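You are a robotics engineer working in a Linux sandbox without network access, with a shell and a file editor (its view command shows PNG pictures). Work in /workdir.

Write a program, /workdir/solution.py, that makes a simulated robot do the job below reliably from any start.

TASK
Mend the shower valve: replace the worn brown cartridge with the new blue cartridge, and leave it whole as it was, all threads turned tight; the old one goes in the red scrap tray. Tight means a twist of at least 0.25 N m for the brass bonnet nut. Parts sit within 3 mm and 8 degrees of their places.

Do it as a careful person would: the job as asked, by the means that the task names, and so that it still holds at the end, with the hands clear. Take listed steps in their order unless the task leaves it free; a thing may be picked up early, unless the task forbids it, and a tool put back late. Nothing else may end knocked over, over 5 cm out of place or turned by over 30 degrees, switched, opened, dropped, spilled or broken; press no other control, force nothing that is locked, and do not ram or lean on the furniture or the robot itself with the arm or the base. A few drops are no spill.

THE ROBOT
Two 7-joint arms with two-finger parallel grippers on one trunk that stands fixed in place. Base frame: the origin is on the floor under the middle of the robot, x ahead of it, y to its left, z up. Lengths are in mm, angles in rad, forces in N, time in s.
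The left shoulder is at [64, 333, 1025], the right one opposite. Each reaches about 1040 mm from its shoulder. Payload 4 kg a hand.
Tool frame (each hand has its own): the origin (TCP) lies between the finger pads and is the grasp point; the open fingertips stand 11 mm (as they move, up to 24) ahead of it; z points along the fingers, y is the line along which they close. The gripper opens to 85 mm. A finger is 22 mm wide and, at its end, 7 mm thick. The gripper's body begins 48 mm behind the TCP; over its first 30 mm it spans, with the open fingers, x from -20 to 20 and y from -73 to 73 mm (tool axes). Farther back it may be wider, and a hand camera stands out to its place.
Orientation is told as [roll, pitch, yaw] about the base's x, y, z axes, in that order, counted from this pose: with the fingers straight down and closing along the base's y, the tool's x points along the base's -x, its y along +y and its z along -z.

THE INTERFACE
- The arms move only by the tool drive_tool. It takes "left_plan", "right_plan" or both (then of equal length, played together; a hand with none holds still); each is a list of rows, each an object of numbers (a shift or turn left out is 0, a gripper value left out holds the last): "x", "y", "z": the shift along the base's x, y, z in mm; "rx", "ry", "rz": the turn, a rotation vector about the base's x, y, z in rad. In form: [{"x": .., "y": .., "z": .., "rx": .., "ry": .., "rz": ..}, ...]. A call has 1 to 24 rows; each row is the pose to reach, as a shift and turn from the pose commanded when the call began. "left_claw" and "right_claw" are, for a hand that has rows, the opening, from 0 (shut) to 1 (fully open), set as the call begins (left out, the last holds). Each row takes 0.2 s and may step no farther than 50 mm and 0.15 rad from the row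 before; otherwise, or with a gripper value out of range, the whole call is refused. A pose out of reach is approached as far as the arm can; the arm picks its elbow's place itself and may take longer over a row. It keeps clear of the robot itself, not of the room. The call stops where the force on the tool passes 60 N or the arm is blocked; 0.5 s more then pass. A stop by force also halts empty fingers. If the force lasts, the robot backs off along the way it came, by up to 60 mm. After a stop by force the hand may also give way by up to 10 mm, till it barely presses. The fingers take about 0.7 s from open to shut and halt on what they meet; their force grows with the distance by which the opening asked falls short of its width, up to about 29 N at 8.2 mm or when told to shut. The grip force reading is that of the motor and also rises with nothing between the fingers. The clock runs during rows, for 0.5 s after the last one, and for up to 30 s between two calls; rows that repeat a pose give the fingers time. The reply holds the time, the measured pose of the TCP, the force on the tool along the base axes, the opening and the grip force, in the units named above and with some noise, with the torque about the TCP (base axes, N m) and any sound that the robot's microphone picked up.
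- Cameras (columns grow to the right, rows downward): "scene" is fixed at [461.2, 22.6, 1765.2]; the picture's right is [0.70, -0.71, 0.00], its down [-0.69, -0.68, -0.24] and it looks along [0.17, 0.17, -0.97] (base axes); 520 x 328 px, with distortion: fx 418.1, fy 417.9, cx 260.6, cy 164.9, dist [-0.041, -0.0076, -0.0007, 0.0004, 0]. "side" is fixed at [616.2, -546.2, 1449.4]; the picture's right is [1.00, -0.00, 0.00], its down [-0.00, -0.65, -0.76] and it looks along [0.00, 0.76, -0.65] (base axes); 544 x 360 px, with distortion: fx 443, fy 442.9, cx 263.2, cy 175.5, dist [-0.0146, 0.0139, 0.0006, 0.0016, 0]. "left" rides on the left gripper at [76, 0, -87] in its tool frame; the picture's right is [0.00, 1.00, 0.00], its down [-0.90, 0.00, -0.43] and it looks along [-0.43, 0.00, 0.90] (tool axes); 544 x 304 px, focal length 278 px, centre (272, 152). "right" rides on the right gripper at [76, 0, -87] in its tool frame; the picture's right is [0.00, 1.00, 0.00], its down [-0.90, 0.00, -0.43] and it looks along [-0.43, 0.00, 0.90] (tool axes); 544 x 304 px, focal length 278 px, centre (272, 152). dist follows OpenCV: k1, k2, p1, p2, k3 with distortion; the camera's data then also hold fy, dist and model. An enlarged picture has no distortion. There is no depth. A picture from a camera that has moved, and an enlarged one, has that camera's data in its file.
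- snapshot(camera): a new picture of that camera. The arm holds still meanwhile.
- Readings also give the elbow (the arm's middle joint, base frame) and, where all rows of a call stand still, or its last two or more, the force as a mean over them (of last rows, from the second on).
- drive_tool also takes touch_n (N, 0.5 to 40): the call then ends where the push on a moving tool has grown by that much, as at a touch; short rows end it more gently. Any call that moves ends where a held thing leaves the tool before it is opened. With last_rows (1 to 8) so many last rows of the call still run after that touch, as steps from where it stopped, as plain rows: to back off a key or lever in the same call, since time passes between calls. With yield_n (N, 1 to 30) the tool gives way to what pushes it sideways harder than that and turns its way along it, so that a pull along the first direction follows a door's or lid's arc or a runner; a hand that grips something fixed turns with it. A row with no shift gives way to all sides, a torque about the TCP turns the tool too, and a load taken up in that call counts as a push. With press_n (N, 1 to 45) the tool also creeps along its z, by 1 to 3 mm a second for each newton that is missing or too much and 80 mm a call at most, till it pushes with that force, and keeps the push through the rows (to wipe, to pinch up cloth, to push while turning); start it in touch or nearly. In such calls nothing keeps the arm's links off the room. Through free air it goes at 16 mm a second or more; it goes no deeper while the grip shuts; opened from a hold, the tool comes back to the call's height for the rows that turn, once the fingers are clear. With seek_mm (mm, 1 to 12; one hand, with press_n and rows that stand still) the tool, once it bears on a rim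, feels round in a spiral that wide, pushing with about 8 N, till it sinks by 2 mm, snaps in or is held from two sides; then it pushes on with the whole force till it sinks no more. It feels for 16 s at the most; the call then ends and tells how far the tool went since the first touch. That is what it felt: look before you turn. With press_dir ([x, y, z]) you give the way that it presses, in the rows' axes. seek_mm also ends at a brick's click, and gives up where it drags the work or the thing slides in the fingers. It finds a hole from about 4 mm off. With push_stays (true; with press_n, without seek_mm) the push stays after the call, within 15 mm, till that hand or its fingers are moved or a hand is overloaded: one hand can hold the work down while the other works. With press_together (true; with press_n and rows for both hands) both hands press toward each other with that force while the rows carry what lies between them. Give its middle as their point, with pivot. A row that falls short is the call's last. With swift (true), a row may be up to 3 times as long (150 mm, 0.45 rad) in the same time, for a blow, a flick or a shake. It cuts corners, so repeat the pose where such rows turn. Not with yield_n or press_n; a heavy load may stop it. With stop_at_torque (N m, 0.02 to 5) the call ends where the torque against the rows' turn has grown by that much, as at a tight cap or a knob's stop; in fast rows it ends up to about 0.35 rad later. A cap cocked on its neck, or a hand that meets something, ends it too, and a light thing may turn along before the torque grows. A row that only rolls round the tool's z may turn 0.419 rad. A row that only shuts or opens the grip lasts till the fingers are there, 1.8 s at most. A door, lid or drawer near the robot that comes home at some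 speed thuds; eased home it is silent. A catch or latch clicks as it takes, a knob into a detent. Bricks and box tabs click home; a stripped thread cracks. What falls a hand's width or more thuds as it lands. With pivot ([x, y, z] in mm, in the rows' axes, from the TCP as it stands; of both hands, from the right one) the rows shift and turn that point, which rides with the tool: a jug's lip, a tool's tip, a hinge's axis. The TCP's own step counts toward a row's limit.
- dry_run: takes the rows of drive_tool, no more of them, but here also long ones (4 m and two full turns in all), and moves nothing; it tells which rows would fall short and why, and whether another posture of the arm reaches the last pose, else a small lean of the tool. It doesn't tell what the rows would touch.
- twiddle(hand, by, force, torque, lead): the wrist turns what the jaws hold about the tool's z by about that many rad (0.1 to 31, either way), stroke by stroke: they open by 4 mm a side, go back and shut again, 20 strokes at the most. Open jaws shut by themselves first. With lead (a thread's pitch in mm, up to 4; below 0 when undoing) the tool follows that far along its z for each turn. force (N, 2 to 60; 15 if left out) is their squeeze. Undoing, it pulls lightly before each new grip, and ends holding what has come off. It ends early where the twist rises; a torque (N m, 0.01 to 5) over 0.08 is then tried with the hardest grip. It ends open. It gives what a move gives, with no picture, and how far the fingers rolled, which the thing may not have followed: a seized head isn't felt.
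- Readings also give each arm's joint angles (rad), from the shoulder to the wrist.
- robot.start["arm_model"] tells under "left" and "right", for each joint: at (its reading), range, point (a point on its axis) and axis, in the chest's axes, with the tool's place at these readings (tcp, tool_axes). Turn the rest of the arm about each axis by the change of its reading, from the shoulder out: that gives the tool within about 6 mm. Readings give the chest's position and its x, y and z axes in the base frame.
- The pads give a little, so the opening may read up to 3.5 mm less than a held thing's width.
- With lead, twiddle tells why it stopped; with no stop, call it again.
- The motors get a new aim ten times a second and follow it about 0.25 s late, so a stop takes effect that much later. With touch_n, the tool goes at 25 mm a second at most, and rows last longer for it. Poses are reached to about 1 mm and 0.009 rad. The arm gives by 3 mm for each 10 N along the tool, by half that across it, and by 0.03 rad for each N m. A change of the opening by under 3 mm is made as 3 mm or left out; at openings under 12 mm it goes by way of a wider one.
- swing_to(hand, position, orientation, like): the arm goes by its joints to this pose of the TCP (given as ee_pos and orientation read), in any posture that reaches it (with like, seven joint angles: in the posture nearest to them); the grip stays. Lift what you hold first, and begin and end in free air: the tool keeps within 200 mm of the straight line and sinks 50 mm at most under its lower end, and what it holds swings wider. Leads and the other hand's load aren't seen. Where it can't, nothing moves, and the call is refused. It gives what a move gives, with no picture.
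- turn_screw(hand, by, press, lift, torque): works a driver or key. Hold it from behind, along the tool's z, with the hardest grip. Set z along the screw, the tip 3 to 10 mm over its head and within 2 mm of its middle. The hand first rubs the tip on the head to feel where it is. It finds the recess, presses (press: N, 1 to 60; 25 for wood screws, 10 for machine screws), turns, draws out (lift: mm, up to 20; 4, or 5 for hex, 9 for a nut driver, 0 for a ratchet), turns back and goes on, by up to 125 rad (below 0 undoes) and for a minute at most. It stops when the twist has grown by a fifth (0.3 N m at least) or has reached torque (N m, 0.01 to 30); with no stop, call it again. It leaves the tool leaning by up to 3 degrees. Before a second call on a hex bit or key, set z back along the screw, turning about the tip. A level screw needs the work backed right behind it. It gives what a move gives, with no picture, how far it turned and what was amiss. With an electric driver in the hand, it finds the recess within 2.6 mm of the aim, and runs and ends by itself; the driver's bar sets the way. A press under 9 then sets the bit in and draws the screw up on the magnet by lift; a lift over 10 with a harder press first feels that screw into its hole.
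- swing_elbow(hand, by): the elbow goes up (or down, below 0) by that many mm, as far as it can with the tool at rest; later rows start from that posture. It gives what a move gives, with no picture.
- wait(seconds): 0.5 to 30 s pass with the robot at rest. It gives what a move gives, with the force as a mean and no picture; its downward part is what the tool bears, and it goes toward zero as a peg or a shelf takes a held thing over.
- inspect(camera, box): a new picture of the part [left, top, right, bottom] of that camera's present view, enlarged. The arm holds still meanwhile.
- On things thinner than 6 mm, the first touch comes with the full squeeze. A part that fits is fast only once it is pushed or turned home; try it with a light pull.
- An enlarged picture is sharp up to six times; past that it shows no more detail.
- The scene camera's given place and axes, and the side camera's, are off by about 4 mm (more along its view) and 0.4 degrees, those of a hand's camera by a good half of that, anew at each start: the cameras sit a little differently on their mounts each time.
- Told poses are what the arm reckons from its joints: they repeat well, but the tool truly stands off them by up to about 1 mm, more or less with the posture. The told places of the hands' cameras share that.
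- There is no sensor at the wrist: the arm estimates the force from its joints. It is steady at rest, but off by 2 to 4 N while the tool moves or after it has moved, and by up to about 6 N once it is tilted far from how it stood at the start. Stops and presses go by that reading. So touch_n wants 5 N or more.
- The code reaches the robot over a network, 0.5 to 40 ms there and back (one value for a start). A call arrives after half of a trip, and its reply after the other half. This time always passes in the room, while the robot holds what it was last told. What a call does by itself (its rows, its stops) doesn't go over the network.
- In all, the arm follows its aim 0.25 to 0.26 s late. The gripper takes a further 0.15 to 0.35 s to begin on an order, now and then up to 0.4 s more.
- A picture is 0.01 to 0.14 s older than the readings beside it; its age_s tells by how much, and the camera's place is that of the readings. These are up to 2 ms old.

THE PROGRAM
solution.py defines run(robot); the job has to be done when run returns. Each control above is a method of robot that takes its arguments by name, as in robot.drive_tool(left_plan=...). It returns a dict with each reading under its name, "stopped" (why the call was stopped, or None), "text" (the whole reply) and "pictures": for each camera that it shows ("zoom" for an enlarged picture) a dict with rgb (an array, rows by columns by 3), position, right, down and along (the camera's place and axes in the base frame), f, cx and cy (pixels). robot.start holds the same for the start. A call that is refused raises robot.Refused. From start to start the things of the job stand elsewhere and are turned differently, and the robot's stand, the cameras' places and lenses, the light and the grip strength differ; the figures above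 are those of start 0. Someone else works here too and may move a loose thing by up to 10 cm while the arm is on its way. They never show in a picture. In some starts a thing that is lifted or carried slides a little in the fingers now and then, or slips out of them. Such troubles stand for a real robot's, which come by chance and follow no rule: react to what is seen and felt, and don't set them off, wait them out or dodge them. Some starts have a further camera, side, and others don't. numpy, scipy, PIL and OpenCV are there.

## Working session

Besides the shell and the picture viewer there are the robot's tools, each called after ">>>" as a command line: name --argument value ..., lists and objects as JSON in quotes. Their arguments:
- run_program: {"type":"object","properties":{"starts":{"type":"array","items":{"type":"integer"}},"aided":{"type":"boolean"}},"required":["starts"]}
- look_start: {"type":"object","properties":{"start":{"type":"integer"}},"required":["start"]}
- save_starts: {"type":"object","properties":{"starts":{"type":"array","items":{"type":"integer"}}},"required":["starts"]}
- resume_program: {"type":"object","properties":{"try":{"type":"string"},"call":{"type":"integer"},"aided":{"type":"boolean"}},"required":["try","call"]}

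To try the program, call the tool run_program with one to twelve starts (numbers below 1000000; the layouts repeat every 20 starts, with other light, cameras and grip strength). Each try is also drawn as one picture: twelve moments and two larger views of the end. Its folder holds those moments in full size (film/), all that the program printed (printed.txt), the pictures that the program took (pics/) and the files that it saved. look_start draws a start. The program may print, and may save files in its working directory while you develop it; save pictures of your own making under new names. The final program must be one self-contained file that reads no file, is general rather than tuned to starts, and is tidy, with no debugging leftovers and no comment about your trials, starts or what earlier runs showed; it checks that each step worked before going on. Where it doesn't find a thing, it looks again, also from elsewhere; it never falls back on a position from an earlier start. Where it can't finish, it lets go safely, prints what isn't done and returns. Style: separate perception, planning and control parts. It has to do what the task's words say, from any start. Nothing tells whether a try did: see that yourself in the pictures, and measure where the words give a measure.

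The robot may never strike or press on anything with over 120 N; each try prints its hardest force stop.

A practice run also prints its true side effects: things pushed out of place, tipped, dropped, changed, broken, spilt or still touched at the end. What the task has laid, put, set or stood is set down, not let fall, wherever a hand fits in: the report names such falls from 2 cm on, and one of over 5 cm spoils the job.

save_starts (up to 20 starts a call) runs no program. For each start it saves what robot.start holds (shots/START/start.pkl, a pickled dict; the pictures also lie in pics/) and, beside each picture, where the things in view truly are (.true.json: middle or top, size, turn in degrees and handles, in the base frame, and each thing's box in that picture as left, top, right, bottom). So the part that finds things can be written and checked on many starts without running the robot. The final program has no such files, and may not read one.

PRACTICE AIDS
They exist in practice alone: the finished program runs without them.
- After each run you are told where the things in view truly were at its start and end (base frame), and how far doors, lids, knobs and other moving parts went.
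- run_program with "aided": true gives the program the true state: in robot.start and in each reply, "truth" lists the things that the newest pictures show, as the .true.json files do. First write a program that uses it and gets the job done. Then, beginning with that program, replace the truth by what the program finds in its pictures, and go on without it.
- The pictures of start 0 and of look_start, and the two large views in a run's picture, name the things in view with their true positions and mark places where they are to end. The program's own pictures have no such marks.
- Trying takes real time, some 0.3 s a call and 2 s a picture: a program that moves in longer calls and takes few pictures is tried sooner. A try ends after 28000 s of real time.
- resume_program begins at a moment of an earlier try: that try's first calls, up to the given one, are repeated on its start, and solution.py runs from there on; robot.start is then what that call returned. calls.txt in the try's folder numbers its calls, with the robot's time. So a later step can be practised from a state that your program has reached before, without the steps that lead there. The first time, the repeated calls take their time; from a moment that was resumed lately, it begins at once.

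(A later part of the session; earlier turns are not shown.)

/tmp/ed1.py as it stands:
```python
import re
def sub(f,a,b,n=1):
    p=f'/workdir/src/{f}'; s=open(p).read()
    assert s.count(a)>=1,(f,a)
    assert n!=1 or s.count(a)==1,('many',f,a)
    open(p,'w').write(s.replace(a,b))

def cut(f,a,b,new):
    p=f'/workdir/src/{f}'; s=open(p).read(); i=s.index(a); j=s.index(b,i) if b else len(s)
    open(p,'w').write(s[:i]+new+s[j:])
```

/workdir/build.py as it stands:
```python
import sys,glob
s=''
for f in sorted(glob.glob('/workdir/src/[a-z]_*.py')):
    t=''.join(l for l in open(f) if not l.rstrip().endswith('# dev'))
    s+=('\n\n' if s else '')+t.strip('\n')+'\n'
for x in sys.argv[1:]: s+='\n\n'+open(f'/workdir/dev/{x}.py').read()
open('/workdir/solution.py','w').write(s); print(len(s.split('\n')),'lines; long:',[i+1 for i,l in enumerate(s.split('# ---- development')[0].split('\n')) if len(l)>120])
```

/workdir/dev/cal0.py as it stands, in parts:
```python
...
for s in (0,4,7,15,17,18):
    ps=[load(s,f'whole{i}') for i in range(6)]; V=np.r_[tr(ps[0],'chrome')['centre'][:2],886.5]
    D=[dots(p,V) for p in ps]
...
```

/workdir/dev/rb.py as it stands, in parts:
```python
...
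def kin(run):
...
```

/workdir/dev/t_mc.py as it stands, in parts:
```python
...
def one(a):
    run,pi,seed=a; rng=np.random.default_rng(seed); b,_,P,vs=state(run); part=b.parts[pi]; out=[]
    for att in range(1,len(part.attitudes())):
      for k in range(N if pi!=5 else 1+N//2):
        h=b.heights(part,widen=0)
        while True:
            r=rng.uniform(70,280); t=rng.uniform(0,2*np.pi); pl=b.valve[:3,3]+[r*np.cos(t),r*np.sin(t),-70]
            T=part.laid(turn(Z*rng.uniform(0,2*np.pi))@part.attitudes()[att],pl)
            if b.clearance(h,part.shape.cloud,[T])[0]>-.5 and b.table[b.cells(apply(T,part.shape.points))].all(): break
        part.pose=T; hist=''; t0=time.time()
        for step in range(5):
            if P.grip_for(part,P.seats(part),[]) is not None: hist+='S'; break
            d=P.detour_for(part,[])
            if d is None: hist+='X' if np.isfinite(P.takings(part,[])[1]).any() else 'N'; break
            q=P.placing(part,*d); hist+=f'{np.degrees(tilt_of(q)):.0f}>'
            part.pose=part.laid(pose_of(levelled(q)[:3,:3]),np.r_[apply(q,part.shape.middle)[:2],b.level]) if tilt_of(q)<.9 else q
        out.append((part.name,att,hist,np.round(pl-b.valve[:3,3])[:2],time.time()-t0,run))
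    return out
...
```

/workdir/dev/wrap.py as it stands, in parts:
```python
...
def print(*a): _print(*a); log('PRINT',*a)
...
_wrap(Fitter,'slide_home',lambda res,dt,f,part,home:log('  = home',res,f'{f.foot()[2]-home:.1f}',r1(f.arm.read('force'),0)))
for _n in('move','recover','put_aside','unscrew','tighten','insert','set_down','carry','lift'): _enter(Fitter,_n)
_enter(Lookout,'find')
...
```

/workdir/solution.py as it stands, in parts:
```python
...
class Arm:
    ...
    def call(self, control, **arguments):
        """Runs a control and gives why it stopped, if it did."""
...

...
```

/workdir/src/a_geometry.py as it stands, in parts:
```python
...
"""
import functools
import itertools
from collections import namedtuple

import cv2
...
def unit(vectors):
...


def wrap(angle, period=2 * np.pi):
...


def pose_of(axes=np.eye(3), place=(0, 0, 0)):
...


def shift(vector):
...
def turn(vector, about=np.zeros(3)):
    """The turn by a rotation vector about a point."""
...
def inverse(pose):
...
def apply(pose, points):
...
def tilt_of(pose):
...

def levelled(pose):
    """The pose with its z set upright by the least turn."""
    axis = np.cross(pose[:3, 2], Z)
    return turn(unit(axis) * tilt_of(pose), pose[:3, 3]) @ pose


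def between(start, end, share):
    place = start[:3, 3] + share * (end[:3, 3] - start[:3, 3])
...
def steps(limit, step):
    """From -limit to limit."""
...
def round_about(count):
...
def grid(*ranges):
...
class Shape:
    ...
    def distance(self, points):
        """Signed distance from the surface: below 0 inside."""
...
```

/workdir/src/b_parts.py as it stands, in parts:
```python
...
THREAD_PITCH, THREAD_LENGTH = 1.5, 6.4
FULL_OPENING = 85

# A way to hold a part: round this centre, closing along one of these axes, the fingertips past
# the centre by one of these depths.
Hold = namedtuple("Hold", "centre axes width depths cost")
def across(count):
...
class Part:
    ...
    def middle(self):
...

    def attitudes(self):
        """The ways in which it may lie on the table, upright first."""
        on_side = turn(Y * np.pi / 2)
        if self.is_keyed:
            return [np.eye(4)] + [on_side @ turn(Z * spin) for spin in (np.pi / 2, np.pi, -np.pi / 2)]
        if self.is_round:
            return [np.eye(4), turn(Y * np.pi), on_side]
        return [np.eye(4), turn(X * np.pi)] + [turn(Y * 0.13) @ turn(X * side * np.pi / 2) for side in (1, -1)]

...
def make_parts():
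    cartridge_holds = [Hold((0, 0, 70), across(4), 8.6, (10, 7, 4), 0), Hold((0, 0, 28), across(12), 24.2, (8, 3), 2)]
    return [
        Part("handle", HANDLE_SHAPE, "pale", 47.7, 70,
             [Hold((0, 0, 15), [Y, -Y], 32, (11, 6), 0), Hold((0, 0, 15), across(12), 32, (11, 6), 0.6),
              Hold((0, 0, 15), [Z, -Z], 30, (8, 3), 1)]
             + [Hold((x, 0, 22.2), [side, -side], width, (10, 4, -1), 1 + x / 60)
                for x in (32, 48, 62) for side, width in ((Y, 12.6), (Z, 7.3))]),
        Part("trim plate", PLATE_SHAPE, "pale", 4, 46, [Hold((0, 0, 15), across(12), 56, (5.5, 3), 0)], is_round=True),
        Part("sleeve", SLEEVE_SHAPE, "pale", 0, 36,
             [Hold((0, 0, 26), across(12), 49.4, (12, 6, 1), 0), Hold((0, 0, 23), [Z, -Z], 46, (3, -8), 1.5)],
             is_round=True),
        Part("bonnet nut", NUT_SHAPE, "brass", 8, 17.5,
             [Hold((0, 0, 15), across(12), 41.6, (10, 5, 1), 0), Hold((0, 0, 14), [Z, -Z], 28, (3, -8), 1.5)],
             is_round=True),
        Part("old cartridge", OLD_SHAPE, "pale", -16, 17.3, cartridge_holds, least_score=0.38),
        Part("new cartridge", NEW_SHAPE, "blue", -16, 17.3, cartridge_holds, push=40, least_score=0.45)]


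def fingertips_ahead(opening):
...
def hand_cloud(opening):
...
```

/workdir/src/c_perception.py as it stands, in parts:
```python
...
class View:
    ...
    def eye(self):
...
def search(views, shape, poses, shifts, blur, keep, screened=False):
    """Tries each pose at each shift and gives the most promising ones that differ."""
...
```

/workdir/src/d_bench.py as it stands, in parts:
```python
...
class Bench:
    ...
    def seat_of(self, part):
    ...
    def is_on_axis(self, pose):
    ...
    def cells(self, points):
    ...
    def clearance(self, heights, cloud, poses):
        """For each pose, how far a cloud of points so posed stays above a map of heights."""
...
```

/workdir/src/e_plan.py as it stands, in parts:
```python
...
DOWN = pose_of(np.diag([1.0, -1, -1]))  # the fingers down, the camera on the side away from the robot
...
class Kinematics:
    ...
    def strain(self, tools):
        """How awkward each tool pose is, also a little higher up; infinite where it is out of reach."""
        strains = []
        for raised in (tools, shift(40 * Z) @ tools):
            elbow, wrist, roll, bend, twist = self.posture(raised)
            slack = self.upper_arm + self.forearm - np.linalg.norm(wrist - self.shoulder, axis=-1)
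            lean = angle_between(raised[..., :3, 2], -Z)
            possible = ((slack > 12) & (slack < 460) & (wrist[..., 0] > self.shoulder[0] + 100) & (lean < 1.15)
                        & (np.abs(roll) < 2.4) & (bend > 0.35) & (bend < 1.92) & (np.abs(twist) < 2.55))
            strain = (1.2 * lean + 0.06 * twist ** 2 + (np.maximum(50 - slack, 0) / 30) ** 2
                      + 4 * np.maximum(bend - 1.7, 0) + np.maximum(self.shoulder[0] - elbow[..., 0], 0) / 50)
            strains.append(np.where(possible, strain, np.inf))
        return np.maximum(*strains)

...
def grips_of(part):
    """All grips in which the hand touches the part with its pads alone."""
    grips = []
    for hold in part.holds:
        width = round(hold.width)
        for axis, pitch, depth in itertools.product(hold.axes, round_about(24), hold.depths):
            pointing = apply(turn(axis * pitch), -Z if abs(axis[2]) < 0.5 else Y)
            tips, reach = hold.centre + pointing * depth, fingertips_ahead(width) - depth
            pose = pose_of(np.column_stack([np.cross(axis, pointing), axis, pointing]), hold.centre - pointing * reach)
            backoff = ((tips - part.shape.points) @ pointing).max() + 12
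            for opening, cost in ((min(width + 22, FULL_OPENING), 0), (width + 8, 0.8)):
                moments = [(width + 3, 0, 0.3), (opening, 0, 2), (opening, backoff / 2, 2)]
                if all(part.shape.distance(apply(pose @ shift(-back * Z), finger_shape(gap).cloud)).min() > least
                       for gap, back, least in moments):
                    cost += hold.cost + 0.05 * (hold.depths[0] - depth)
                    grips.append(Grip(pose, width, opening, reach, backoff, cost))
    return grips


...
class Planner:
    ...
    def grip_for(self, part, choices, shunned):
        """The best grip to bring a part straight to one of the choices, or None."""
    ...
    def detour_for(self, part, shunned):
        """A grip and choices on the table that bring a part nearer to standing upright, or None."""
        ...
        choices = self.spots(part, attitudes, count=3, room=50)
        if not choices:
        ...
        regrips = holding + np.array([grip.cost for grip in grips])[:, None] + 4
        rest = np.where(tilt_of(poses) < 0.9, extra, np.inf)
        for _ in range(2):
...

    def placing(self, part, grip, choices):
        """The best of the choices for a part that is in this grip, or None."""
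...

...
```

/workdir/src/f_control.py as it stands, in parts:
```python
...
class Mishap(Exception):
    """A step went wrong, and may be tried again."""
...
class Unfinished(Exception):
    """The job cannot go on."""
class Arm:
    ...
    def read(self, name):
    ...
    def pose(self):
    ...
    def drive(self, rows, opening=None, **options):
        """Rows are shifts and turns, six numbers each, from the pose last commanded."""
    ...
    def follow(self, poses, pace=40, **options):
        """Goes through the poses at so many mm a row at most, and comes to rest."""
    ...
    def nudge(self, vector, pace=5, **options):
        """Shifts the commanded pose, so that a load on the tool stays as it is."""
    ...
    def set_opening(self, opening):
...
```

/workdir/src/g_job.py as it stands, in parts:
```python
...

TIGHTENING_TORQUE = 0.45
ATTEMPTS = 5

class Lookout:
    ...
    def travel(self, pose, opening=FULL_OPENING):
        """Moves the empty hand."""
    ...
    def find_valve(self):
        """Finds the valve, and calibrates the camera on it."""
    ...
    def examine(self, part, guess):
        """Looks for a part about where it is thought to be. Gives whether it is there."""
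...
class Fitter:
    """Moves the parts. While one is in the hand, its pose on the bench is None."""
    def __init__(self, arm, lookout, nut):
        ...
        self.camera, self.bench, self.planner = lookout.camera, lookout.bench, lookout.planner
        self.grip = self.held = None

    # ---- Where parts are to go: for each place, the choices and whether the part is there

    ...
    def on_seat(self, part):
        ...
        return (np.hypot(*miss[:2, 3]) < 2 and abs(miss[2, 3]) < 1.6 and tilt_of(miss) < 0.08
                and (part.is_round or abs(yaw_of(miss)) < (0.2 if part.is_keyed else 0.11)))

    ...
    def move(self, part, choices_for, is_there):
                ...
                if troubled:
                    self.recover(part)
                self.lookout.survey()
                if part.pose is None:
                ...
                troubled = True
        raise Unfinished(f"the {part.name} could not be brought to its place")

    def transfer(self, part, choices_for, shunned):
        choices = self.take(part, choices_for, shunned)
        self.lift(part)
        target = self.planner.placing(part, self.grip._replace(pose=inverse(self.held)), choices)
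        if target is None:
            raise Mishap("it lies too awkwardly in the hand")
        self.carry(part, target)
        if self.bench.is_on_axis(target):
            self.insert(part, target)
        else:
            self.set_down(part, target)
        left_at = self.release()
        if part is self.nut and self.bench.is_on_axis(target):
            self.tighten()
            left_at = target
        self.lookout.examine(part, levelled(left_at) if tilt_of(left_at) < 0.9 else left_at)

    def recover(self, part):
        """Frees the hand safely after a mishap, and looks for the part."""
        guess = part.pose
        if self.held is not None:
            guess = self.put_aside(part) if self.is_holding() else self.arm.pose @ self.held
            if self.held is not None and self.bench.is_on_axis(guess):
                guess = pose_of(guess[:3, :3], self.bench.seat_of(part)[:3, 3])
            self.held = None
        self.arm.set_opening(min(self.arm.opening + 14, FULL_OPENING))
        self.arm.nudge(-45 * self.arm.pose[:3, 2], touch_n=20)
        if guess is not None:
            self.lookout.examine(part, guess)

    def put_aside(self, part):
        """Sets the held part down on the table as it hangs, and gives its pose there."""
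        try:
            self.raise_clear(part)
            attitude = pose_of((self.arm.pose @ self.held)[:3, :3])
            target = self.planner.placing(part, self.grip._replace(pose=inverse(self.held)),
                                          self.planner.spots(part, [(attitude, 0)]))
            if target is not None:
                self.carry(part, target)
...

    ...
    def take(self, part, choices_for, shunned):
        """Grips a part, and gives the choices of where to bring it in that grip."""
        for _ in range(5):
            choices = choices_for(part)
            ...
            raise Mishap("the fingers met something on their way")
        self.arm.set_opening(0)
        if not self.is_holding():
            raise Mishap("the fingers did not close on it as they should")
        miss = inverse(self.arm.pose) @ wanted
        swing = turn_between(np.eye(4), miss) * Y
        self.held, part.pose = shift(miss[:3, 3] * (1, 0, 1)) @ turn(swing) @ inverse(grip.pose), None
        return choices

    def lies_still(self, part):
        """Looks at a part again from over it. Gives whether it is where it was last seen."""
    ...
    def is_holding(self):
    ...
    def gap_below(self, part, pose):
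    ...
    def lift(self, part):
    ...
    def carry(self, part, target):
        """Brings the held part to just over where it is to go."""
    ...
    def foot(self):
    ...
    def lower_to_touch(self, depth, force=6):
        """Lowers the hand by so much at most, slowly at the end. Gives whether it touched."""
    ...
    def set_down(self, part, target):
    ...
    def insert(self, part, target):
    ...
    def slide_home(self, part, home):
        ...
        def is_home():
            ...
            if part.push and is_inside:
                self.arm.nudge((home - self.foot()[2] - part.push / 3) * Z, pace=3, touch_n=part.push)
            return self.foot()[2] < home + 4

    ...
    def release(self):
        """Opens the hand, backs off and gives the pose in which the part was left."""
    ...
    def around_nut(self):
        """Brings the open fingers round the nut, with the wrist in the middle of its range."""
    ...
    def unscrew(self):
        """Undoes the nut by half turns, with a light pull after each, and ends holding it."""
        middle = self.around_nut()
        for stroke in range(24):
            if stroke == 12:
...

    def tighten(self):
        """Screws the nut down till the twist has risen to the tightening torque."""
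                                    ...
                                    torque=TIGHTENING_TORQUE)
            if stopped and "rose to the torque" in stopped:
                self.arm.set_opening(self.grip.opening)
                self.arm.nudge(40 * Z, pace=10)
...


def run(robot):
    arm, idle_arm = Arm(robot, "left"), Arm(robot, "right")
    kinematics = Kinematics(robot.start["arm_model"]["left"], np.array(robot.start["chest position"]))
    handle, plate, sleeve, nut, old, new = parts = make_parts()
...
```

View /workdir/tmp/s.jpg

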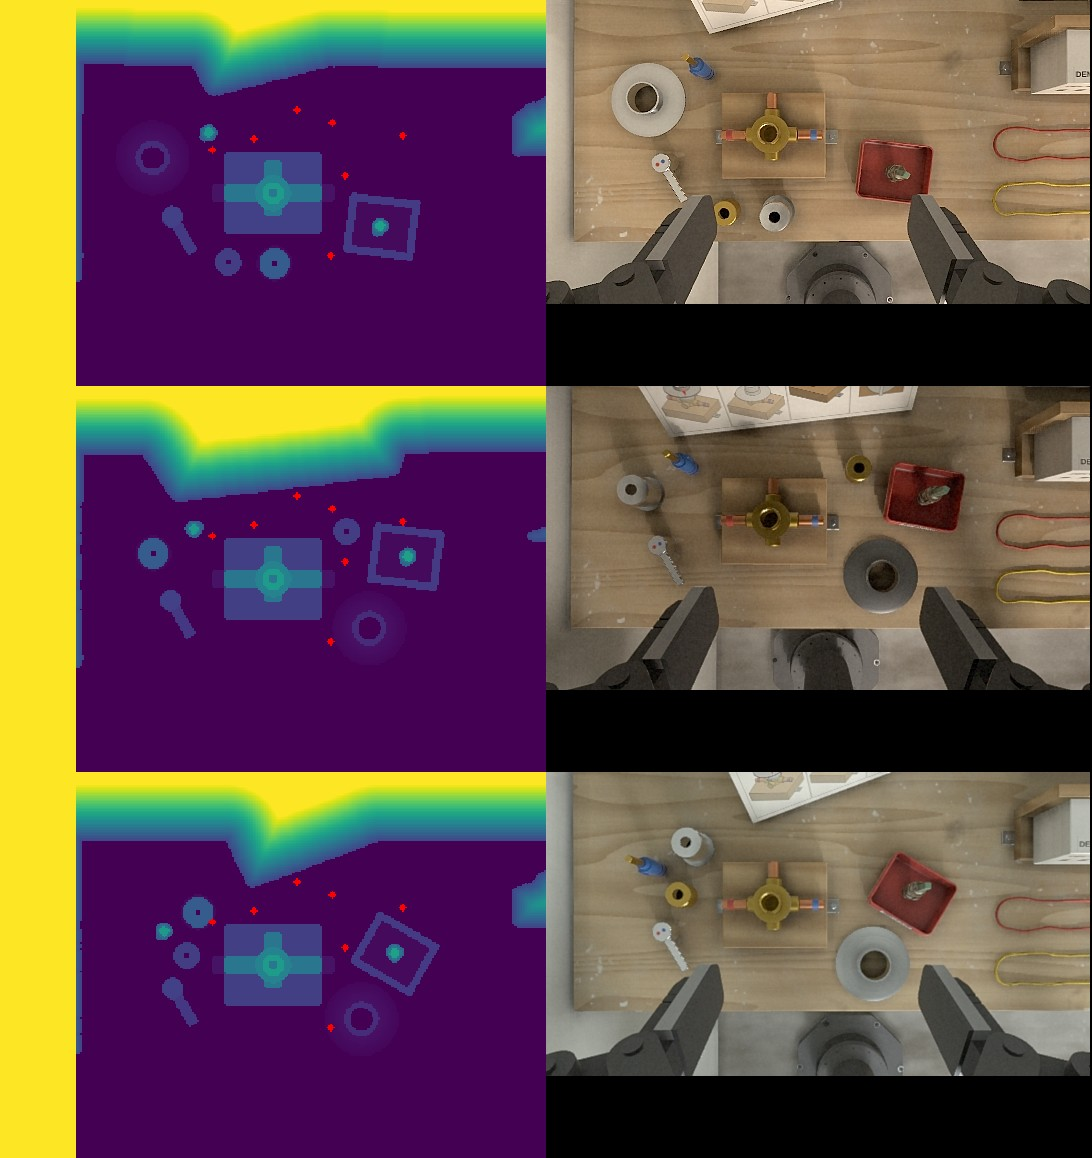

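```bash
cd /workdir && cat > /tmp/e.py <<'E'
exec(open('/tmp/ed1.py').read())
sub('b_parts.py',"Hold((0, 0, 23), [Z, -Z], 46, (3, -8), 1.5)],\n             is_round=True),","Hold((0, 0, 2), across(12), 57.8, (10, 5), 1.5),\n              Hold((0, 0, 23), [Z, -Z], 46, (3, -8), 1.5)], is_round=True),")
sub('b_parts.py',"cartridge_holds = [Hold((0, 0, 70), across(4), 8.6, (10, 7, 4), 0), Hold((0, 0, 28), across(12), 24.2, (8, 3), 2)]",
"cartridge_holds = [Hold((0, 0, 70), across(4), 8.6, (10, 7, 4), 0)]\n    cartridge_holds += [Hold((0, 0, height), across(24), 24.2, (8, 3), 2) for height in (13, 34)]")
E
python3 /tmp/e.py; cd dev; python3 - <<'E'
s=open('t_mc.py').read()
s=s.replace("r=rng.uniform(70,280); t=rng.uniform(0,2*np.pi); pl=b.valve[:3,3]+[r*np.cos(t),r*np.sin(t),-70]","pl=b.valve[:3,3]+rng.uniform(0,1.1)*(home-b.valve[:3,3])+rng.normal(0,45,3); pl[2]=b.level")
s=s.replace("part=b.parts[pi]; out=[]","part=b.parts[pi]; out=[]; home=part.pose[:3,3].copy()")
open('t_mc.py','w').write(s)
E
python3 -c "
from rb import *
k=kin('023_start0'); print(k.upper_arm,k.forearm,k.hand)"; time timeout 570 python3 t_mc.py 3 2 3 5 0
```

```text
420.8717857020117 314.4075221746452 309.50066235793423
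sleeve 1 180>90>S 90>S 180>90>S 90>S 90>S 90>S 90>23>S 180>90>S 180>90>S 90>S 90>S 180>90>S | t 15
sleeve 2 S S S 90>S 90>S 23>S S 23>S S 23>S 90>23>S 90>S | t 15
bonnet nut 1 180>90>S 180>90>S N(-107,57) 90>S 180>90>S 90>S 180>90>S 180>90>S 180>90>23>S 180>90>S 180>90>S 180>90>S | t 15
bonnet nut 2 S S S 23>S S 23>S S S S 23>S S 23>S | t 15
new cartridge 1 90>S 90>90>S 90>S 90>S 90>S 90>S 90>S 90>S | t 12
new cartridge 2 N(103,4) 0>S 0>S 90>0>S 0>S 0>S N(-54,114) 90>0>S | t 12
new cartridge 3 N(176,207) 90>S 90>S N(40,110) 90>0>S 90>S N(-14,133) 90>S | t 12
handle 1 X(-37,161) X(-43,136) X(-93,164) N(-43,116) X(-45,217) X(-40,134) X(-38,-123) X(-94,-128) X(-73,-129) X(-119,37) X(-112,80) X(-39,221) | t 22
handle 2 34>S 34>S 34>S 34>S 26>S 26>S 34>S 90>34>S 34>S 34>S 26>S 34>S | t 22
handle 3 34>S 26>S 26>S 34>S 34>S 34>S 34>S 34>S 26>S 34>S 34>S 34>S | t 22
real	7m59.517s
user	14m42.269s
sys	0m22.570s
```

```bash
cd /workdir && cat > /tmp/e.py <<'E'
exec(open('/tmp/ed1.py').read())
sub('b_parts.py',"width, (10, 4, -1), 1 + x / 60)","width, (10, 3, -2, -8), 1 + x / 60)")
sub('e_plan.py',"(lean < 1.15)","(lean < 1.3)")
sub('e_plan.py','''            backoff = ((tips - part.shape.points) @ pointing).max() + 12
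''','''            if any((part.shape.distance(apply(pose, pad)) < 0).sum() < 8 for pad in pads):
                continue
            backoff = ((tips - part.shape.points) @ pointing).max() + 12
''')
sub('e_plan.py','''        width = round(hold.width)
''','''        width = round(hold.width)
        pads = [grid(steps(10, 2), [side * (width / 2 - 1.5)], fingertips_ahead(width) - np.arange(1, 30, 2))
                for side in (1, -1)]
''')
sub('e_plan.py','''"""All grips in which the hand touches the part with its pads alone."""''','''"""All grips in which the hand touches the part with both pads, and with them alone."""''')
sub('e_plan.py','''    def placing(self''','''    def drag_for(self, part):
        """For a part that cannot be gripped where it lies: the tool pose with the shut fingers on
        its top, and the shift that draws it into the open; or None."""
        heights, points = self.bench.heights(part, widen=0), apply(part.pose, part.shape.cloud)
        shifts = [apply(turn(Z * bearing), 45 * X) for bearing in round_about(16)]
        early = self.bench.clearance(heights, points, [shift(0.4 * way) for way in shifts])
        late = self.bench.clearance(self.bench.heights(part, widen=15), points, [shift(way) for way in shifts])
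        crowding = ndimage.gaussian_filter(np.minimum(heights - self.bench.level, 40) + 40 * ~self.bench.table, 10)
        top = np.r_[part.middle[:2], points[:, 2].max()]
        leans = [np.eye(4)] + [turn(unit(way) * lean) for way in shifts[::2] for lean in (0.3, 0.6)]
        tools = np.array([shift(top) @ lean @ turn(Z * yaw) @ DOWN @ shift(-fingertips_ahead(0) * Z)
                          for lean in leans for yaw in round_about(8)])
        options = []
        for way, hindrance in zip(shifts, np.maximum(-early, 0) + 0.2 * np.maximum(-late, 0)):
            costs = hindrance / 4 + crowding[self.bench.cells(top + way)] / 3
            for poses in (tools, shift(way) @ tools):
                costs += np.where(self.bench.clearance(heights, hand_cloud(0), poses) > 0,
                                  self.kinematics.strain(poses), np.inf)
            options.append((costs.min(), tools[costs.argmin()], way))
        cost, tool, way = min(options, key=lambda option: option[0])
        return (tool, way) if np.isfinite(cost) else None

    def placing(self''')
sub('a_geometry.py','''def levelled(pose):
    """The pose with its z set upright by the least turn."""
    axis = np.cross(pose[:3, 2], Z)
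    return turn(unit(axis) * tilt_of(pose), pose[:3, 3]) @ pose


''','')
sub('b_parts.py','''    def attitudes(self):''','''    def settled(self, pose):
        """The pose that it takes when let go: upright, unless it leans too far."""
        points = apply(pose, self.shape.points)
        righting = turn(unit(np.cross(pose[:3, 2], Z)) * tilt_of(pose), points[points[:, 2].argmin()])
        return righting @ pose if tilt_of(pose) < RIGHTING_TILT else pose

    def attitudes(self):''')
sub('b_parts.py',"FULL_OPENING = 85\n","FULL_OPENING = 85\nRIGHTING_TILT = 0.9\n")
sub('e_plan.py',"tilt_of(poses) < 0.9","tilt_of(poses) < RIGHTING_TILT")
sub('g_job.py',"ATTEMPTS = 5","ATTEMPTS = 10")
sub('g_job.py',"        self.grip = self.held = None\n","        self.grip = self.held = None\n        self.is_tight = True\n")
sub('g_job.py','''                and (part.is_round or''','''                and (self.is_tight or part is not self.nut)
                and (part.is_round or''')
cut('g_job.py','        raise Unfinished(f"the {part.name} could not be brought','    def put_aside','''        raise Unfinished(f"the {part.name} could not be brought to its place")

    def transfer(self, part, choices_for, shunned):
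        choices = self.take(part, choices_for, shunned)
        if choices is None:
            self.drag(part)
            return
        self.lift(part)
        target = self.planner.placing(part, self.grip._replace(pose=inverse(self.held)), choices)
        if target is None:
            raise Mishap("it lies too awkwardly in the hand")
        self.carry(part, target)
        if self.bench.is_on_axis(target):
            self.insert(part, target)
            self.release()
            part.pose = target
            if part is self.nut:
                self.tighten()
        else:
            self.set_down(part, target)
            part.pose = part.settled(self.release())
        self.lookout.examine(part, part.pose)

    def drag(self, part):
        """Draws a part that cannot be gripped into the open, with the fingertips on its top."""
        tool, way = self.planner.drag_for(part) or (None, None)
        if tool is None:
            raise Mishap("the hand finds no way to it")
        self.lookout.travel(shift(15 * Z) @ tool, opening=0)
        if self.lower_to_touch(40):
            rows = [np.r_[share * way, 0, 0, 0] for share in np.linspace(0, 1, 12)]
            self.arm.drive(rows, press_n=7, press_dir=[0, 0, -1])
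        self.arm.nudge(50 * Z, pace=10)
        self.lookout.examine(part, shift(0.75 * way) @ part.pose)

    def free_hand(self, part):
        """Lets go safely after a mishap, and notes where the part may be."""
        if self.held is not None and self.is_holding():
            part.pose = part.settled(self.put_aside(part))
            return
        if self.held is not None:
            pose, self.held = self.arm.pose @ self.held, None
            if self.bench.is_on_axis(pose):
                part.pose = pose_of(pose[:3, :3], self.bench.seat_of(part)[:3, 3])
            else:
                part.pose = shift(-self.gap_below(part, pose) * Z) @ pose
        self.arm.set_opening(min(self.arm.opening + 12, FULL_OPENING))
        self.arm.nudge(-45 * self.arm.pose[:3, 2], touch_n=20)

''')
sub('g_job.py','''                    self.recover(part)
''','''                    self.free_hand(part)
                    if part.pose is not None:
                        self.lookout.examine(part, part.pose)
''')
cut('g_job.py','''        """Grips a part, and gives the choices''','''        self.arm.set_opening(0)
        if not self.is_holding():
            raise Mishap("the fingers did not close on it as they should")
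        miss''','''        """Grips a part, and gives the choices of where to bring it in that grip, or None without one."""
        for _ in range(5):
            choices = choices_for(part)
            grip = self.planner.grip_for(part, choices, shunned) if choices else None
            if grip is None:
                grip, choices = self.planner.detour_for(part, shunned) or (None, None)
            if grip is None:
                return None
            shunned.append(grip)
            self.lookout.travel(part.pose @ grip.pose @ shift(-grip.backoff * Z), grip.opening)
            shunned.pop()
            if self.lies_still(part):
                break
        self.grip = grip
        if part is self.nut and self.bench.is_on_axis(part.pose):
            self.unscrew()
        else:
            shunned.append(grip)
            self.close_on(part)
            shunned.pop()
        return choices

    def close_on(self, part):
        wanted = part.pose @ self.grip.pose
        touched = self.arm.follow([wanted @ shift(-self.grip.backoff * Z), wanted], pace=8, touch_n=10)
        if touched and np.linalg.norm((wanted - self.arm.pose)[:3, 3]) > 3:
            raise Mishap("the fingers met something on their way")
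        if touched:
            self.arm.nudge(1.5 * Z)
''')
sub('g_job.py',"@ turn(swing) @ inverse(grip.pose), None\n        return choices\n","@ turn(swing) @ inverse(self.grip.pose), None\n")
sub('g_job.py',"self.arm.nudge((home - self.foot()[2] - part.push / 3) * Z, pace=3, touch_n=part.push)","self.arm.nudge((home - self.foot()[2] - 25) * Z, pace=3, touch_n=part.push)")
sub('g_job.py','''        middle = self.around_nut()
''','''        middle, self.is_tight = self.around_nut(), False
''')
sub('g_job.py','''            if stopped and "rose to the torque" in stopped:
''','''            slipping = re.search(r"at about ([\\d.]+) N m", stopped or "")
            if stopped and "rose to the torque" in stopped or slipping and float(slipping[1]) > LEAST_TORQUE:
                self.is_tight = True
''')
sub('g_job.py',"TIGHTENING_TORQUE = 0.45","TIGHTENING_TORQUE, LEAST_TORQUE = 0.45, 0.33")
sub('a_geometry.py',"import itertools\n","import itertools\nimport re\n")
cut('g_job.py','    try:\n        idle_arm',None,'''    fitter = None
    try:
        idle_arm.follow([pose_of(idle_arm.pose[:3, :3], kinematics.shoulder * (1, -1, 1) + (240, -70, 125))])
        lookout.find_valve()
        fitter = Fitter(arm, lookout, nut)
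        while tasks:
            _, action, part = tasks[0]
            action(fitter, part)
            tasks.pop(0)
        print("The valve is mended.")
    except (Mishap, Unfinished, robot.Refused) as trouble:
        print(f"Stopped: {trouble}. Not done: {'; '.join(task[0] for task in tasks)}.")
        if fitter is not None:
            with contextlib.suppress(Mishap, robot.Refused):
                fitter.free_hand(tasks[0][2])
''')
sub('a_geometry.py',"import functools\n","import contextlib\nimport functools\n")
sub('../dev/wrap.py',"'recover',","'free_hand','drag',")
sub('../dev/t_mc.py',"levelled(q)","part.settled(q)")
sub('../dev/t_mc.py',"            if d is None: hist+=","            if d is None and hist.count('D')<2 and (dr:=P.drag_for(part)): hist+='D'; part.pose=shift(.7*dr[1])@part.pose; continue\n            if d is None: hist+=")
sub('../dev/t_mc.py',"range(5)","range(6)")
sub('../dev/t_mc.py',"range(1,len(part.attitudes()))","range(1,len(part.attitudes()) if pi else 2)")
E
python3 /tmp/e.py; python3 build.py wrap; cd dev; time timeout 570 python3 t_mc.py 3 0 5
```

```text
1740 lines; long: [554, 709, 993]
handle 1 180>49>S 180>49>S 180>49>S D180>49>S 180>49>S 180>49>S 180>49>S 180>49>S 180>49>S DDX(-119,37) DDX(-112,80) DDX(-39,221) | t 47
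new cartridge 1 90>S 90>90>S 90>S 90>S 90>S 90>S 90>S 90>S | t 24
new cartridge 2 DD90>0>S 0>S 0>S 90>0>S 0>S 0>S D90>0>S 90>0>S | t 24
new cartridge 3 DDN(176,207) 90>S 90>S D90>S 90>0>S 90>S DDN(-14,133) 90>S | t 24
real	6m27.574s
user	10m22.248s
sys	0m16.801s
```

>>> run_program --starts '[3,6,13,2,9,14,16,19]' --aided true

```text
start 3: the program ran to its end; ended at 787 s after 374 calls; force stops 0; side effects: none; picture: runs/024_start3/film.png
truly, at the start (base frame, mm): new blue cartridge middle [640.0, 257.0, 783.0], turned 35.0 degrees; chrome sleeve middle [545.0, 110.0, 833.0], turned -90.0 degrees; round trim plate middle [545.0, 110.0, 824.0], turned -90.0 degrees; lever handle middle [515.0, 110.0, 872.0], turned -90.0 degrees; shower scrap top [586.0, -139.0, 744.0], turned -100.0 degrees; red scrap tray middle [586.0, -139.0, 754.0], turned -100.0 degrees; yellow patch cord middle [435.0, -361.0, 743.0]
truly, at the end (base frame, mm): new blue cartridge middle [543.0, 110.0, 837.0], turned -90.0 degrees; chrome sleeve middle [545.0, 110.0, 833.0], turned -90.0 degrees; round trim plate middle [544.0, 110.0, 824.0], turned -90.0 degrees; lever handle middle [516.0, 110.0, 872.0], turned -90.0 degrees; worn brown cartridge middle [590.0, -139.0, 787.0], turned -121.0 degrees; shower scrap top [586.0, -139.0, 744.0], turned -100.0 degrees; valve leaflet middle [812.0, 97.0, 873.0], turned -83.0 degrees; red scrap tray middle [586.0, -139.0, 754.0], turned -100.0 degrees; yellow plug middle [411.0, -483.0, 746.0], turned -180.0 degrees; yellow patch cord middle [435.0, -361.0, 743.0]; yellow plug middle [459.0, -483.0, 746.0], turned 180.0 degrees
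With the trim plate: the part slipped out of the fingers.
The valve is mended.

start 6: the program ran to its end; ended at 777 s after 369 calls; force stops 0; side effects: none; picture: runs/024_start6/film.png
truly, at the start (base frame, mm): new blue cartridge middle [504.0, 342.0, 783.0], turned -63.0 degrees; chrome sleeve middle [445.0, 210.0, 833.0], turned -90.0 degrees; round trim plate middle [445.0, 210.0, 824.0], turned -90.0 degrees; lever handle middle [415.0, 210.0, 872.0], turned -90.0 degrees; shower scrap top [467.0, -33.0, 744.0], turned -72.0 degrees; red scrap tray middle [467.0, -33.0, 754.0], turned -72.0 degrees; yellow patch cord middle [335.0, -261.0, 743.0]; red patch cord middle [430.0, -261.0, 743.0]
truly, at the end (base frame, mm): new blue cartridge middle [443.0, 210.0, 837.0], turned -91.0 degrees; chrome sleeve middle [445.0, 210.0, 833.0], turned -90.0 degrees; round trim plate middle [445.0, 211.0, 824.0], turned -90.0 degrees; lever handle middle [416.0, 211.0, 872.0], turned -91.0 degrees; worn brown cartridge middle [469.0, -32.0, 787.0], turned -92.0 degrees; shower scrap top [467.0, -33.0, 744.0], turned -72.0 degrees; red scrap tray middle [467.0, -33.0, 754.0], turned -72.0 degrees; valve leaflet middle [743.0, 213.0, 873.0], turned -73.0 degrees; yellow plug middle [311.0, -383.0, 746.0], turned -180.0 degrees; yellow plug middle [359.0, -383.0, 746.0], turned 180.0 degrees; red plug middle [406.0, -383.0, 746.0], turned -180.0 degrees; red plug middle [454.0, -383.0, 746.0], turned 180.0 degrees; yellow patch cord middle [335.0, -261.0, 743.0]
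The valve is mended.

start 13: the program ran to its end; ended at 802 s after 362 calls; force stops 0; side effects: none; picture: runs/024_start13/film.png
truly, at the start (base frame, mm): new blue cartridge middle [591.0, 295.0, 783.0], turned -83.0 degrees; chrome sleeve middle [545.0, 110.0, 833.0], turned -90.0 degrees; round trim plate middle [545.0, 110.0, 824.0], turned -90.0 degrees; lever handle middle [515.0, 110.0, 872.0], turned -90.0 degrees; shower scrap top [632.0, -112.0, 744.0], turned -106.0 degrees; red scrap tray middle [632.0, -112.0, 754.0], turned -106.0 degrees
truly, at the end (base frame, mm): new blue cartridge middle [543.0, 110.0, 837.0], turned -91.0 degrees; chrome sleeve middle [545.0, 109.0, 833.0], turned -90.0 degrees; round trim plate middle [545.0, 110.0, 824.0], turned -90.0 degrees; lever handle middle [515.0, 110.0, 872.0], turned -91.0 degrees; worn brown cartridge middle [635.0, -113.0, 787.0], turned -120.0 degrees; shower scrap top [632.0, -112.0, 744.0], turned -106.0 degrees; red scrap tray middle [632.0, -112.0, 754.0], turned -106.0 degrees; valve leaflet middle [839.0, 133.0, 873.0], turned -83.0 degrees; yellow plug middle [411.0, -483.0, 746.0], turned -180.0 degrees; yellow patch cord middle [435.0, -361.0, 743.0]; yellow plug middle [459.0, -483.0, 746.0], turned 180.0 degrees
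The valve is mended.

start 2: the program ran to its end; ended at 776 s after 367 calls; force stops 0; side effects: none; picture: runs/024_start2/film.png
truly, at the start (base frame, mm): new blue cartridge middle [770.0, 185.0, 783.0], turned -131.0 degrees; chrome sleeve middle [645.0, 160.0, 833.0], turned -90.0 degrees; round trim plate middle [645.0, 160.0, 824.0], turned -90.0 degrees; lever handle middle [615.0, 160.0, 872.0], turned -90.0 degrees; shower scrap top [620.0, -45.0, 744.0], turned -84.0 degrees; red scrap tray middle [620.0, -45.0, 754.0], turned -84.0 degrees; yellow patch cord middle [535.0, -311.0, 743.0]
truly, at the end (base frame, mm): new blue cartridge middle [644.0, 160.0, 837.0], turned -91.0 degrees; chrome sleeve middle [645.0, 160.0, 833.0], turned -90.0 degrees; round trim plate middle [645.0, 160.0, 824.0], turned -90.0 degrees; lever handle middle [616.0, 160.0, 872.0], turned -91.0 degrees; worn brown cartridge middle [621.0, -46.0, 787.0], turned -120.0 degrees; shower scrap top [620.0, -45.0, 744.0], turned -84.0 degrees; red scrap tray middle [620.0, -45.0, 754.0], turned -84.0 degrees; valve leaflet middle [921.0, 165.0, 873.0], turned -95.0 degrees
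The valve is mended.

start 9: the program ran to its end; ended at 802 s after 369 calls; force stops 0; side effects: none; picture: runs/024_start9/film.png
truly, at the start (base frame, mm): new blue cartridge middle [603.0, 329.0, 783.0], turned -40.0 degrees; chrome sleeve middle [495.0, 110.0, 833.0], turned -90.0 degrees; round trim plate middle [495.0, 110.0, 824.0], turned -90.0 degrees; lever handle middle [465.0, 110.0, 872.0], turned -90.0 degrees; shower scrap top [515.0, -136.0, 744.0], turned -70.0 degrees; red scrap tray middle [515.0, -136.0, 754.0], turned -70.0 degrees; valve leaflet middle [737.0, 78.0, 873.0], turned -93.0 degrees; red patch cord middle [480.0, -361.0, 743.0]; yellow patch cord middle [385.0, -361.0, 743.0]
truly, at the end (base frame, mm): new blue cartridge middle [493.0, 110.0, 837.0], turned -90.0 degrees; chrome sleeve middle [495.0, 109.0, 833.0], turned -90.0 degrees; round trim plate middle [495.0, 110.0, 824.0], turned -90.0 degrees; lever handle middle [466.0, 110.0, 872.0], turned -90.0 degrees; worn brown cartridge middle [517.0, -138.0, 787.0], turned -120.0 degrees; shower scrap top [515.0, -136.0, 744.0], turned -70.0 degrees; valve leaflet middle [737.0, 78.0, 873.0], turned -93.0 degrees; red scrap tray middle [515.0, -136.0, 754.0], turned -70.0 degrees; yellow plug middle [361.0, -483.0, 746.0], turned -180.0 degrees; yellow patch cord middle [385.0, -361.0, 743.0]; yellow plug middle [409.0, -483.0, 746.0], turned 180.0 degrees; red plug middle [456.0, -483.0, 746.0], turned -180.0 degrees; red patch cord middle [480.0, -361.0, 743.0]
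The valve is mended.

start 14: the program ran to its end; ended at 784 s after 363 calls; force stops 0; side effects: none; picture: runs/024_start14/film.png
truly, at the start (base frame, mm): new blue cartridge middle [729.0, 409.0, 783.0], turned 10.0 degrees; chrome sleeve middle [645.0, 160.0, 833.0], turned -90.0 degrees; round trim plate middle [645.0, 160.0, 824.0], turned -90.0 degrees; lever handle middle [615.0, 160.0, 872.0], turned -90.0 degrees; shower scrap top [636.0, -30.0, 744.0], turned -108.0 degrees; red scrap tray middle [636.0, -30.0, 754.0], turned -108.0 degrees; yellow patch cord middle [535.0, -311.0, 743.0]; red patch cord middle [630.0, -311.0, 743.0]
truly, at the end (base frame, mm): new blue cartridge middle [644.0, 160.0, 837.0], turned -90.0 degrees; chrome sleeve middle [645.0, 160.0, 833.0], turned -90.0 degrees; round trim plate middle [645.0, 160.0, 824.0], turned -91.0 degrees; lever handle middle [616.0, 160.0, 872.0], turned -90.0 degrees; worn brown cartridge middle [636.0, -31.0, 787.0], turned -120.0 degrees; shower scrap top [636.0, -30.0, 744.0], turned -108.0 degrees; red scrap tray middle [636.0, -30.0, 754.0], turned -108.0 degrees; valve leaflet middle [889.0, 92.0, 873.0], turned -94.0 degrees
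The valve is mended.

start 16: the program ran to its end; ended at 775 s after 362 calls; force stops 0; side effects: none; picture: runs/024_start16/film.png
truly, at the start (base frame, mm): new blue cartridge middle [698.0, 121.0, 783.0], turned -101.0 degrees; chrome sleeve middle [595.0, 110.0, 833.0], turned -90.0 degrees; round trim plate middle [595.0, 110.0, 824.0], turned -90.0 degrees; lever handle middle [565.0, 110.0, 872.0], turned -90.0 degrees; shower scrap top [588.0, -132.0, 744.0], turned -122.0 degrees; red scrap tray middle [588.0, -132.0, 754.0], turned -122.0 degrees
truly, at the end (base frame, mm): new blue cartridge middle [594.0, 110.0, 837.0], turned -90.0 degrees; chrome sleeve middle [595.0, 110.0, 833.0], turned -90.0 degrees; round trim plate middle [595.0, 111.0, 824.0], turned -90.0 degrees; lever handle middle [566.0, 110.0, 872.0], turned -90.0 degrees; worn brown cartridge middle [591.0, -131.0, 787.0], turned -120.0 degrees; shower scrap top [588.0, -132.0, 744.0], turned -122.0 degrees; valve leaflet middle [850.0, 146.0, 873.0], turned -83.0 degrees; red scrap tray middle [588.0, -132.0, 754.0], turned -122.0 degrees; yellow plug middle [461.0, -483.0, 746.0], turned -180.0 degrees
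The valve is mended.

start 19: the program ran to its end; ended at 761 s after 357 calls; force stops 0; side effects: none; picture: runs/024_start19/film.png
truly, at the start (base frame, mm): new blue cartridge middle [531.0, 357.0, 783.0], turned -124.0 degrees; chrome sleeve middle [545.0, 110.0, 833.0], turned -90.0 degrees; round trim plate middle [545.0, 110.0, 824.0], turned -90.0 degrees; lever handle middle [515.0, 110.0, 872.0], turned -90.0 degrees; shower scrap top [525.0, -94.0, 744.0], turned -106.0 degrees; red scrap tray middle [525.0, -94.0, 754.0], turned -106.0 degrees; yellow patch cord middle [435.0, -361.0, 743.0]
truly, at the end (base frame, mm): new blue cartridge middle [544.0, 110.0, 837.0], turned -90.0 degrees; chrome sleeve middle [546.0, 110.0, 833.0], turned -91.0 degrees; round trim plate middle [545.0, 110.0, 824.0], turned -90.0 degrees; lever handle middle [516.0, 110.0, 872.0], turned -90.0 degrees; worn brown cartridge middle [527.0, -92.0, 787.0], turned -120.0 degrees; shower scrap top [525.0, -94.0, 744.0], turned -106.0 degrees; red scrap tray middle [525.0, -94.0, 754.0], turned -106.0 degrees; valve leaflet middle [862.0, 34.0, 873.0], turned -84.0 degrees; yellow plug middle [411.0, -483.0, 746.0], turned -180.0 degrees; yellow patch cord middle [435.0, -361.0, 743.0]; yellow plug middle [459.0, -483.0, 746.0], turned 180.0 degrees
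The valve is mended.
```

```bash
cd /workdir && cp solution.py good_024.py && grep twiddle runs/024_start14/log.txt | sed 's/ q \[[^]]*\]//; s/^ *//' | cut -c1-200; awk '/^> unscrew/{f=1} f' runs/024_start14/log.txt | sed -n '3,12p' | sed 's/ q \[[^]]*\]//; s/^ *//' | cut -c1-150; cat > dev/x_torque.py <<'E'
def run(robot):
    arm=Arm(robot,'left')
    def show(tag):
        r=robot.snapshot(camera='left'); t=[x for x in r['truth'] if x['name'].startswith('brass')]
        print(tag,'yaw %.3f'%arm.read('orientation')[2],'Tz',arm.read('ft_torque')[2],'w',arm.opening,t and (t[0]['yaw'],t[0]['centre'][2]))
    arm.call('wait',seconds=0.5); show('open'); arm.set_opening(0); arm.call('wait',seconds=0.5); show('shut')
    for sign,n in((-1,9),(1,22)):
        for k in range(n):
            arm.drive([np.r_[0,0,0,0,0,sign*0.025]]*4)
            if k%2==0 or sign<0: show(sign)
            if abs(arm.read('ft_torque')[2])>0.85: break
E
python3 build.py x_torque
```

```text
c267 t544 twiddle by=8 lead=1.5 force=30 torque=0.45 -> [644.5 158.9 848.5] [0.01 0.01 1.42] F [2 -1 0] T -0.04 w 61.3 0.0  fingers rolled: 7.994
c269 t584 twiddle by=8 lead=1.5 force=30 torque=0.45 -> [644.4 159.0 849.3] [-0.01 -0.00 1.42] F [0 1 -0] T -0.02 w 61.6 0.0  fingers rolled: 7.994
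c271 t624 twiddle by=8 lead=1.5 force=30 torque=0.45 -> [644.5 159.1 848.4] [-0.00 -0.01 1.42] F [1 -0 -1] T -0.12 w 63.3 0.1  fingers rolled: 7.994
c273 t644 twiddle by=8 lead=1.5 force=30 torque=0.45 -> [644.3 159.0 848.7] [0.00 0.00 1.52] F [1 -0 0] T -0.1 w 61.9 0.1 the twist at the wrist rose to the torque asked for fingers rolled: 1.222
c106 t195 [-0.2 -0.2 -34.7]x6 touch_n=10 claw=0.75 -> [643.9 160.1 848.9] [-0.00 0.00 3.13] F [1 0 0] T -0.06 w 64.1 0.1 
c107 t198 [0.5 -0.2 0.1]x14 claw=0.75 -> [644.0 159.9 849.3] [-0.00 0.00 1.57] F [1 0 0] T -0.09 w 64.1 0.1 
c108 t200 [0.0 0.0 0.0]x1 claw=0 -> [644.2 159.1 849.5] [0.00 0.00 1.57] F [1 -1 -0] T 0.04 w 40.3 28.7 
c109 t204 [0.0 0.0 2.2]x11 stop_at_torque=1.5 -> [644.3 160.6 850.3] [-0.00 0.01 -1.57] F [3 2 -3] T -0.08 w 40.3 28.6 
c110 t205 [0.0 0.0 4.0]x3  -> [644.3 160.5 850.3] [-0.00 0.01 -1.58] F [4 1 -8] T -0.09 w 40.3 28.7 
c111 t206 [0.0 0.0 -5.5]x3  -> [644.3 160.5 850.3] [0.00 0.01 -1.58] F [2 2 -0] T -0.09 w 40.3 28.9 
c112 t207 [0.0 0.0 0.0]x1 claw=0.75 -> [644.3 159.3 850.7] [-0.00 -0.00 -1.58] F [0 -0 1] T -0.08 w 64.1 0.1 
c113 t212 [0.1 0.6 -1.7]x20 claw=0.75 -> [644.4 159.9 848.5] [0.00 0.01 2.29] F [1 -1 -0] T -0.04 w 64.1 0.1 
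c114 t214 [0.0 -0.0 0.5]x7 claw=0.75 -> [644.3 160.5 849.1] [-0.00 0.00 1.57] F [1 -0 -0] T -0.08 w 64.1 0.0 
c115 t215 [0.0 0.0 0.0]x1 claw=0 -> [644.3 160.6 849.2] [-0.00 -0.00 1.57] F [-2 1 2] T -0.12 w 40.3 28.8 
1680 lines; long: [554, 709, 993, 1673]
```

>>> resume_program --try "runs/024_start14" --call 273 --aided true

```text
start 14: the program ran to its end; ended at 691 s after 56 calls; force stops 0; side effects: shower nut is still touched; picture: runs/025_start14/film.png
truly, at the start (base frame, mm): new blue cartridge middle [729.0, 409.0, 783.0], turned 10.0 degrees; chrome sleeve middle [645.0, 160.0, 833.0], turned -90.0 degrees; round trim plate middle [645.0, 160.0, 824.0], turned -90.0 degrees; lever handle middle [615.0, 160.0, 872.0], turned -90.0 degrees; shower scrap top [636.0, -30.0, 744.0], turned -108.0 degrees; red scrap tray middle [636.0, -30.0, 754.0], turned -108.0 degrees; yellow patch cord middle [535.0, -311.0, 743.0]; red patch cord middle [630.0, -311.0, 743.0]
truly, at the end (base frame, mm): new blue cartridge middle [644.0, 160.0, 837.0], turned -90.0 degrees; chrome sleeve middle [513.0, 167.0, 763.0], turned -60.0 degrees; round trim plate middle [600.0, 371.0, 750.0], turned -60.0 degrees; lever handle middle [729.0, 324.0, 755.0], turned -30.0 degrees; brass bonnet nut middle [645.0, 160.0, 832.0], turned 14.0 degrees; worn brown cartridge middle [636.0, -31.0, 787.0], turned -120.0 degrees; shower scrap top [636.0, -30.0, 744.0], turned -108.0 degrees; red scrap tray middle [636.0, -30.0, 754.0], turned -108.0 degrees; valve leaflet middle [889.0, 92.0, 873.0], turned -94.0 degrees
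open yaw 1.522 Tz -0.1 w 61.9 (-3.0, 832.0)
shut yaw 1.522 Tz -0.06 w 40.3 (-3.0, 832.0)
-1 yaw 1.508 Tz 0.3 w 40.3 (-3.0, 832.0)
-1 yaw 1.486 Tz 0.33 w 40.9 (-4.0, 832.0)
-1 yaw 1.463 Tz 0.45 w 40.9 (-5.0, 832.0)
-1 yaw 1.440 Tz 0.5 w 40.9 (-6.0, 832.0)
-1 yaw 1.412 Tz 0.43 w 40.9 (-6.0, 832.0)
-1 yaw 1.389 Tz 0.34 w 41.2 (-7.0, 832.0)
-1 yaw 1.363 Tz 0.56 w 41.2 (-7.0, 832.0)
-1 yaw 1.335 Tz 0.37 w 41.2 (-8.0, 832.0)
-1 yaw 1.311 Tz 0.4 w 41.7 (-8.0, 832.0)
1 yaw 1.319 Tz -0.13 w 41.7 (-8.0, 832.0)
1 yaw 1.373 Tz -0.02 w 41.2 (-8.0, 832.0)
1 yaw 1.412 Tz -0.24 w 40.9 (-8.0, 832.0)
1 yaw 1.457 Tz -0.39 w 40.3 (-7.0, 832.0)
1 yaw 1.510 Tz -0.47 w 40.9 (-5.0, 832.0)
1 yaw 1.562 Tz -0.59 w 40.9 (-2.0, 832.0)
1 yaw 1.614 Tz -0.02 w 40.9 (1.0, 832.0)
1 yaw 1.667 Tz -0.43 w 40.9 (4.0, 832.0)
1 yaw 1.717 Tz -0.18 w 40.9 (7.0, 832.0)
1 yaw 1.768 Tz -0.28 w 40.9 (10.0, 832.0)
1 yaw 1.820 Tz -0.22 w 40.9 (13.0, 832.0)
```

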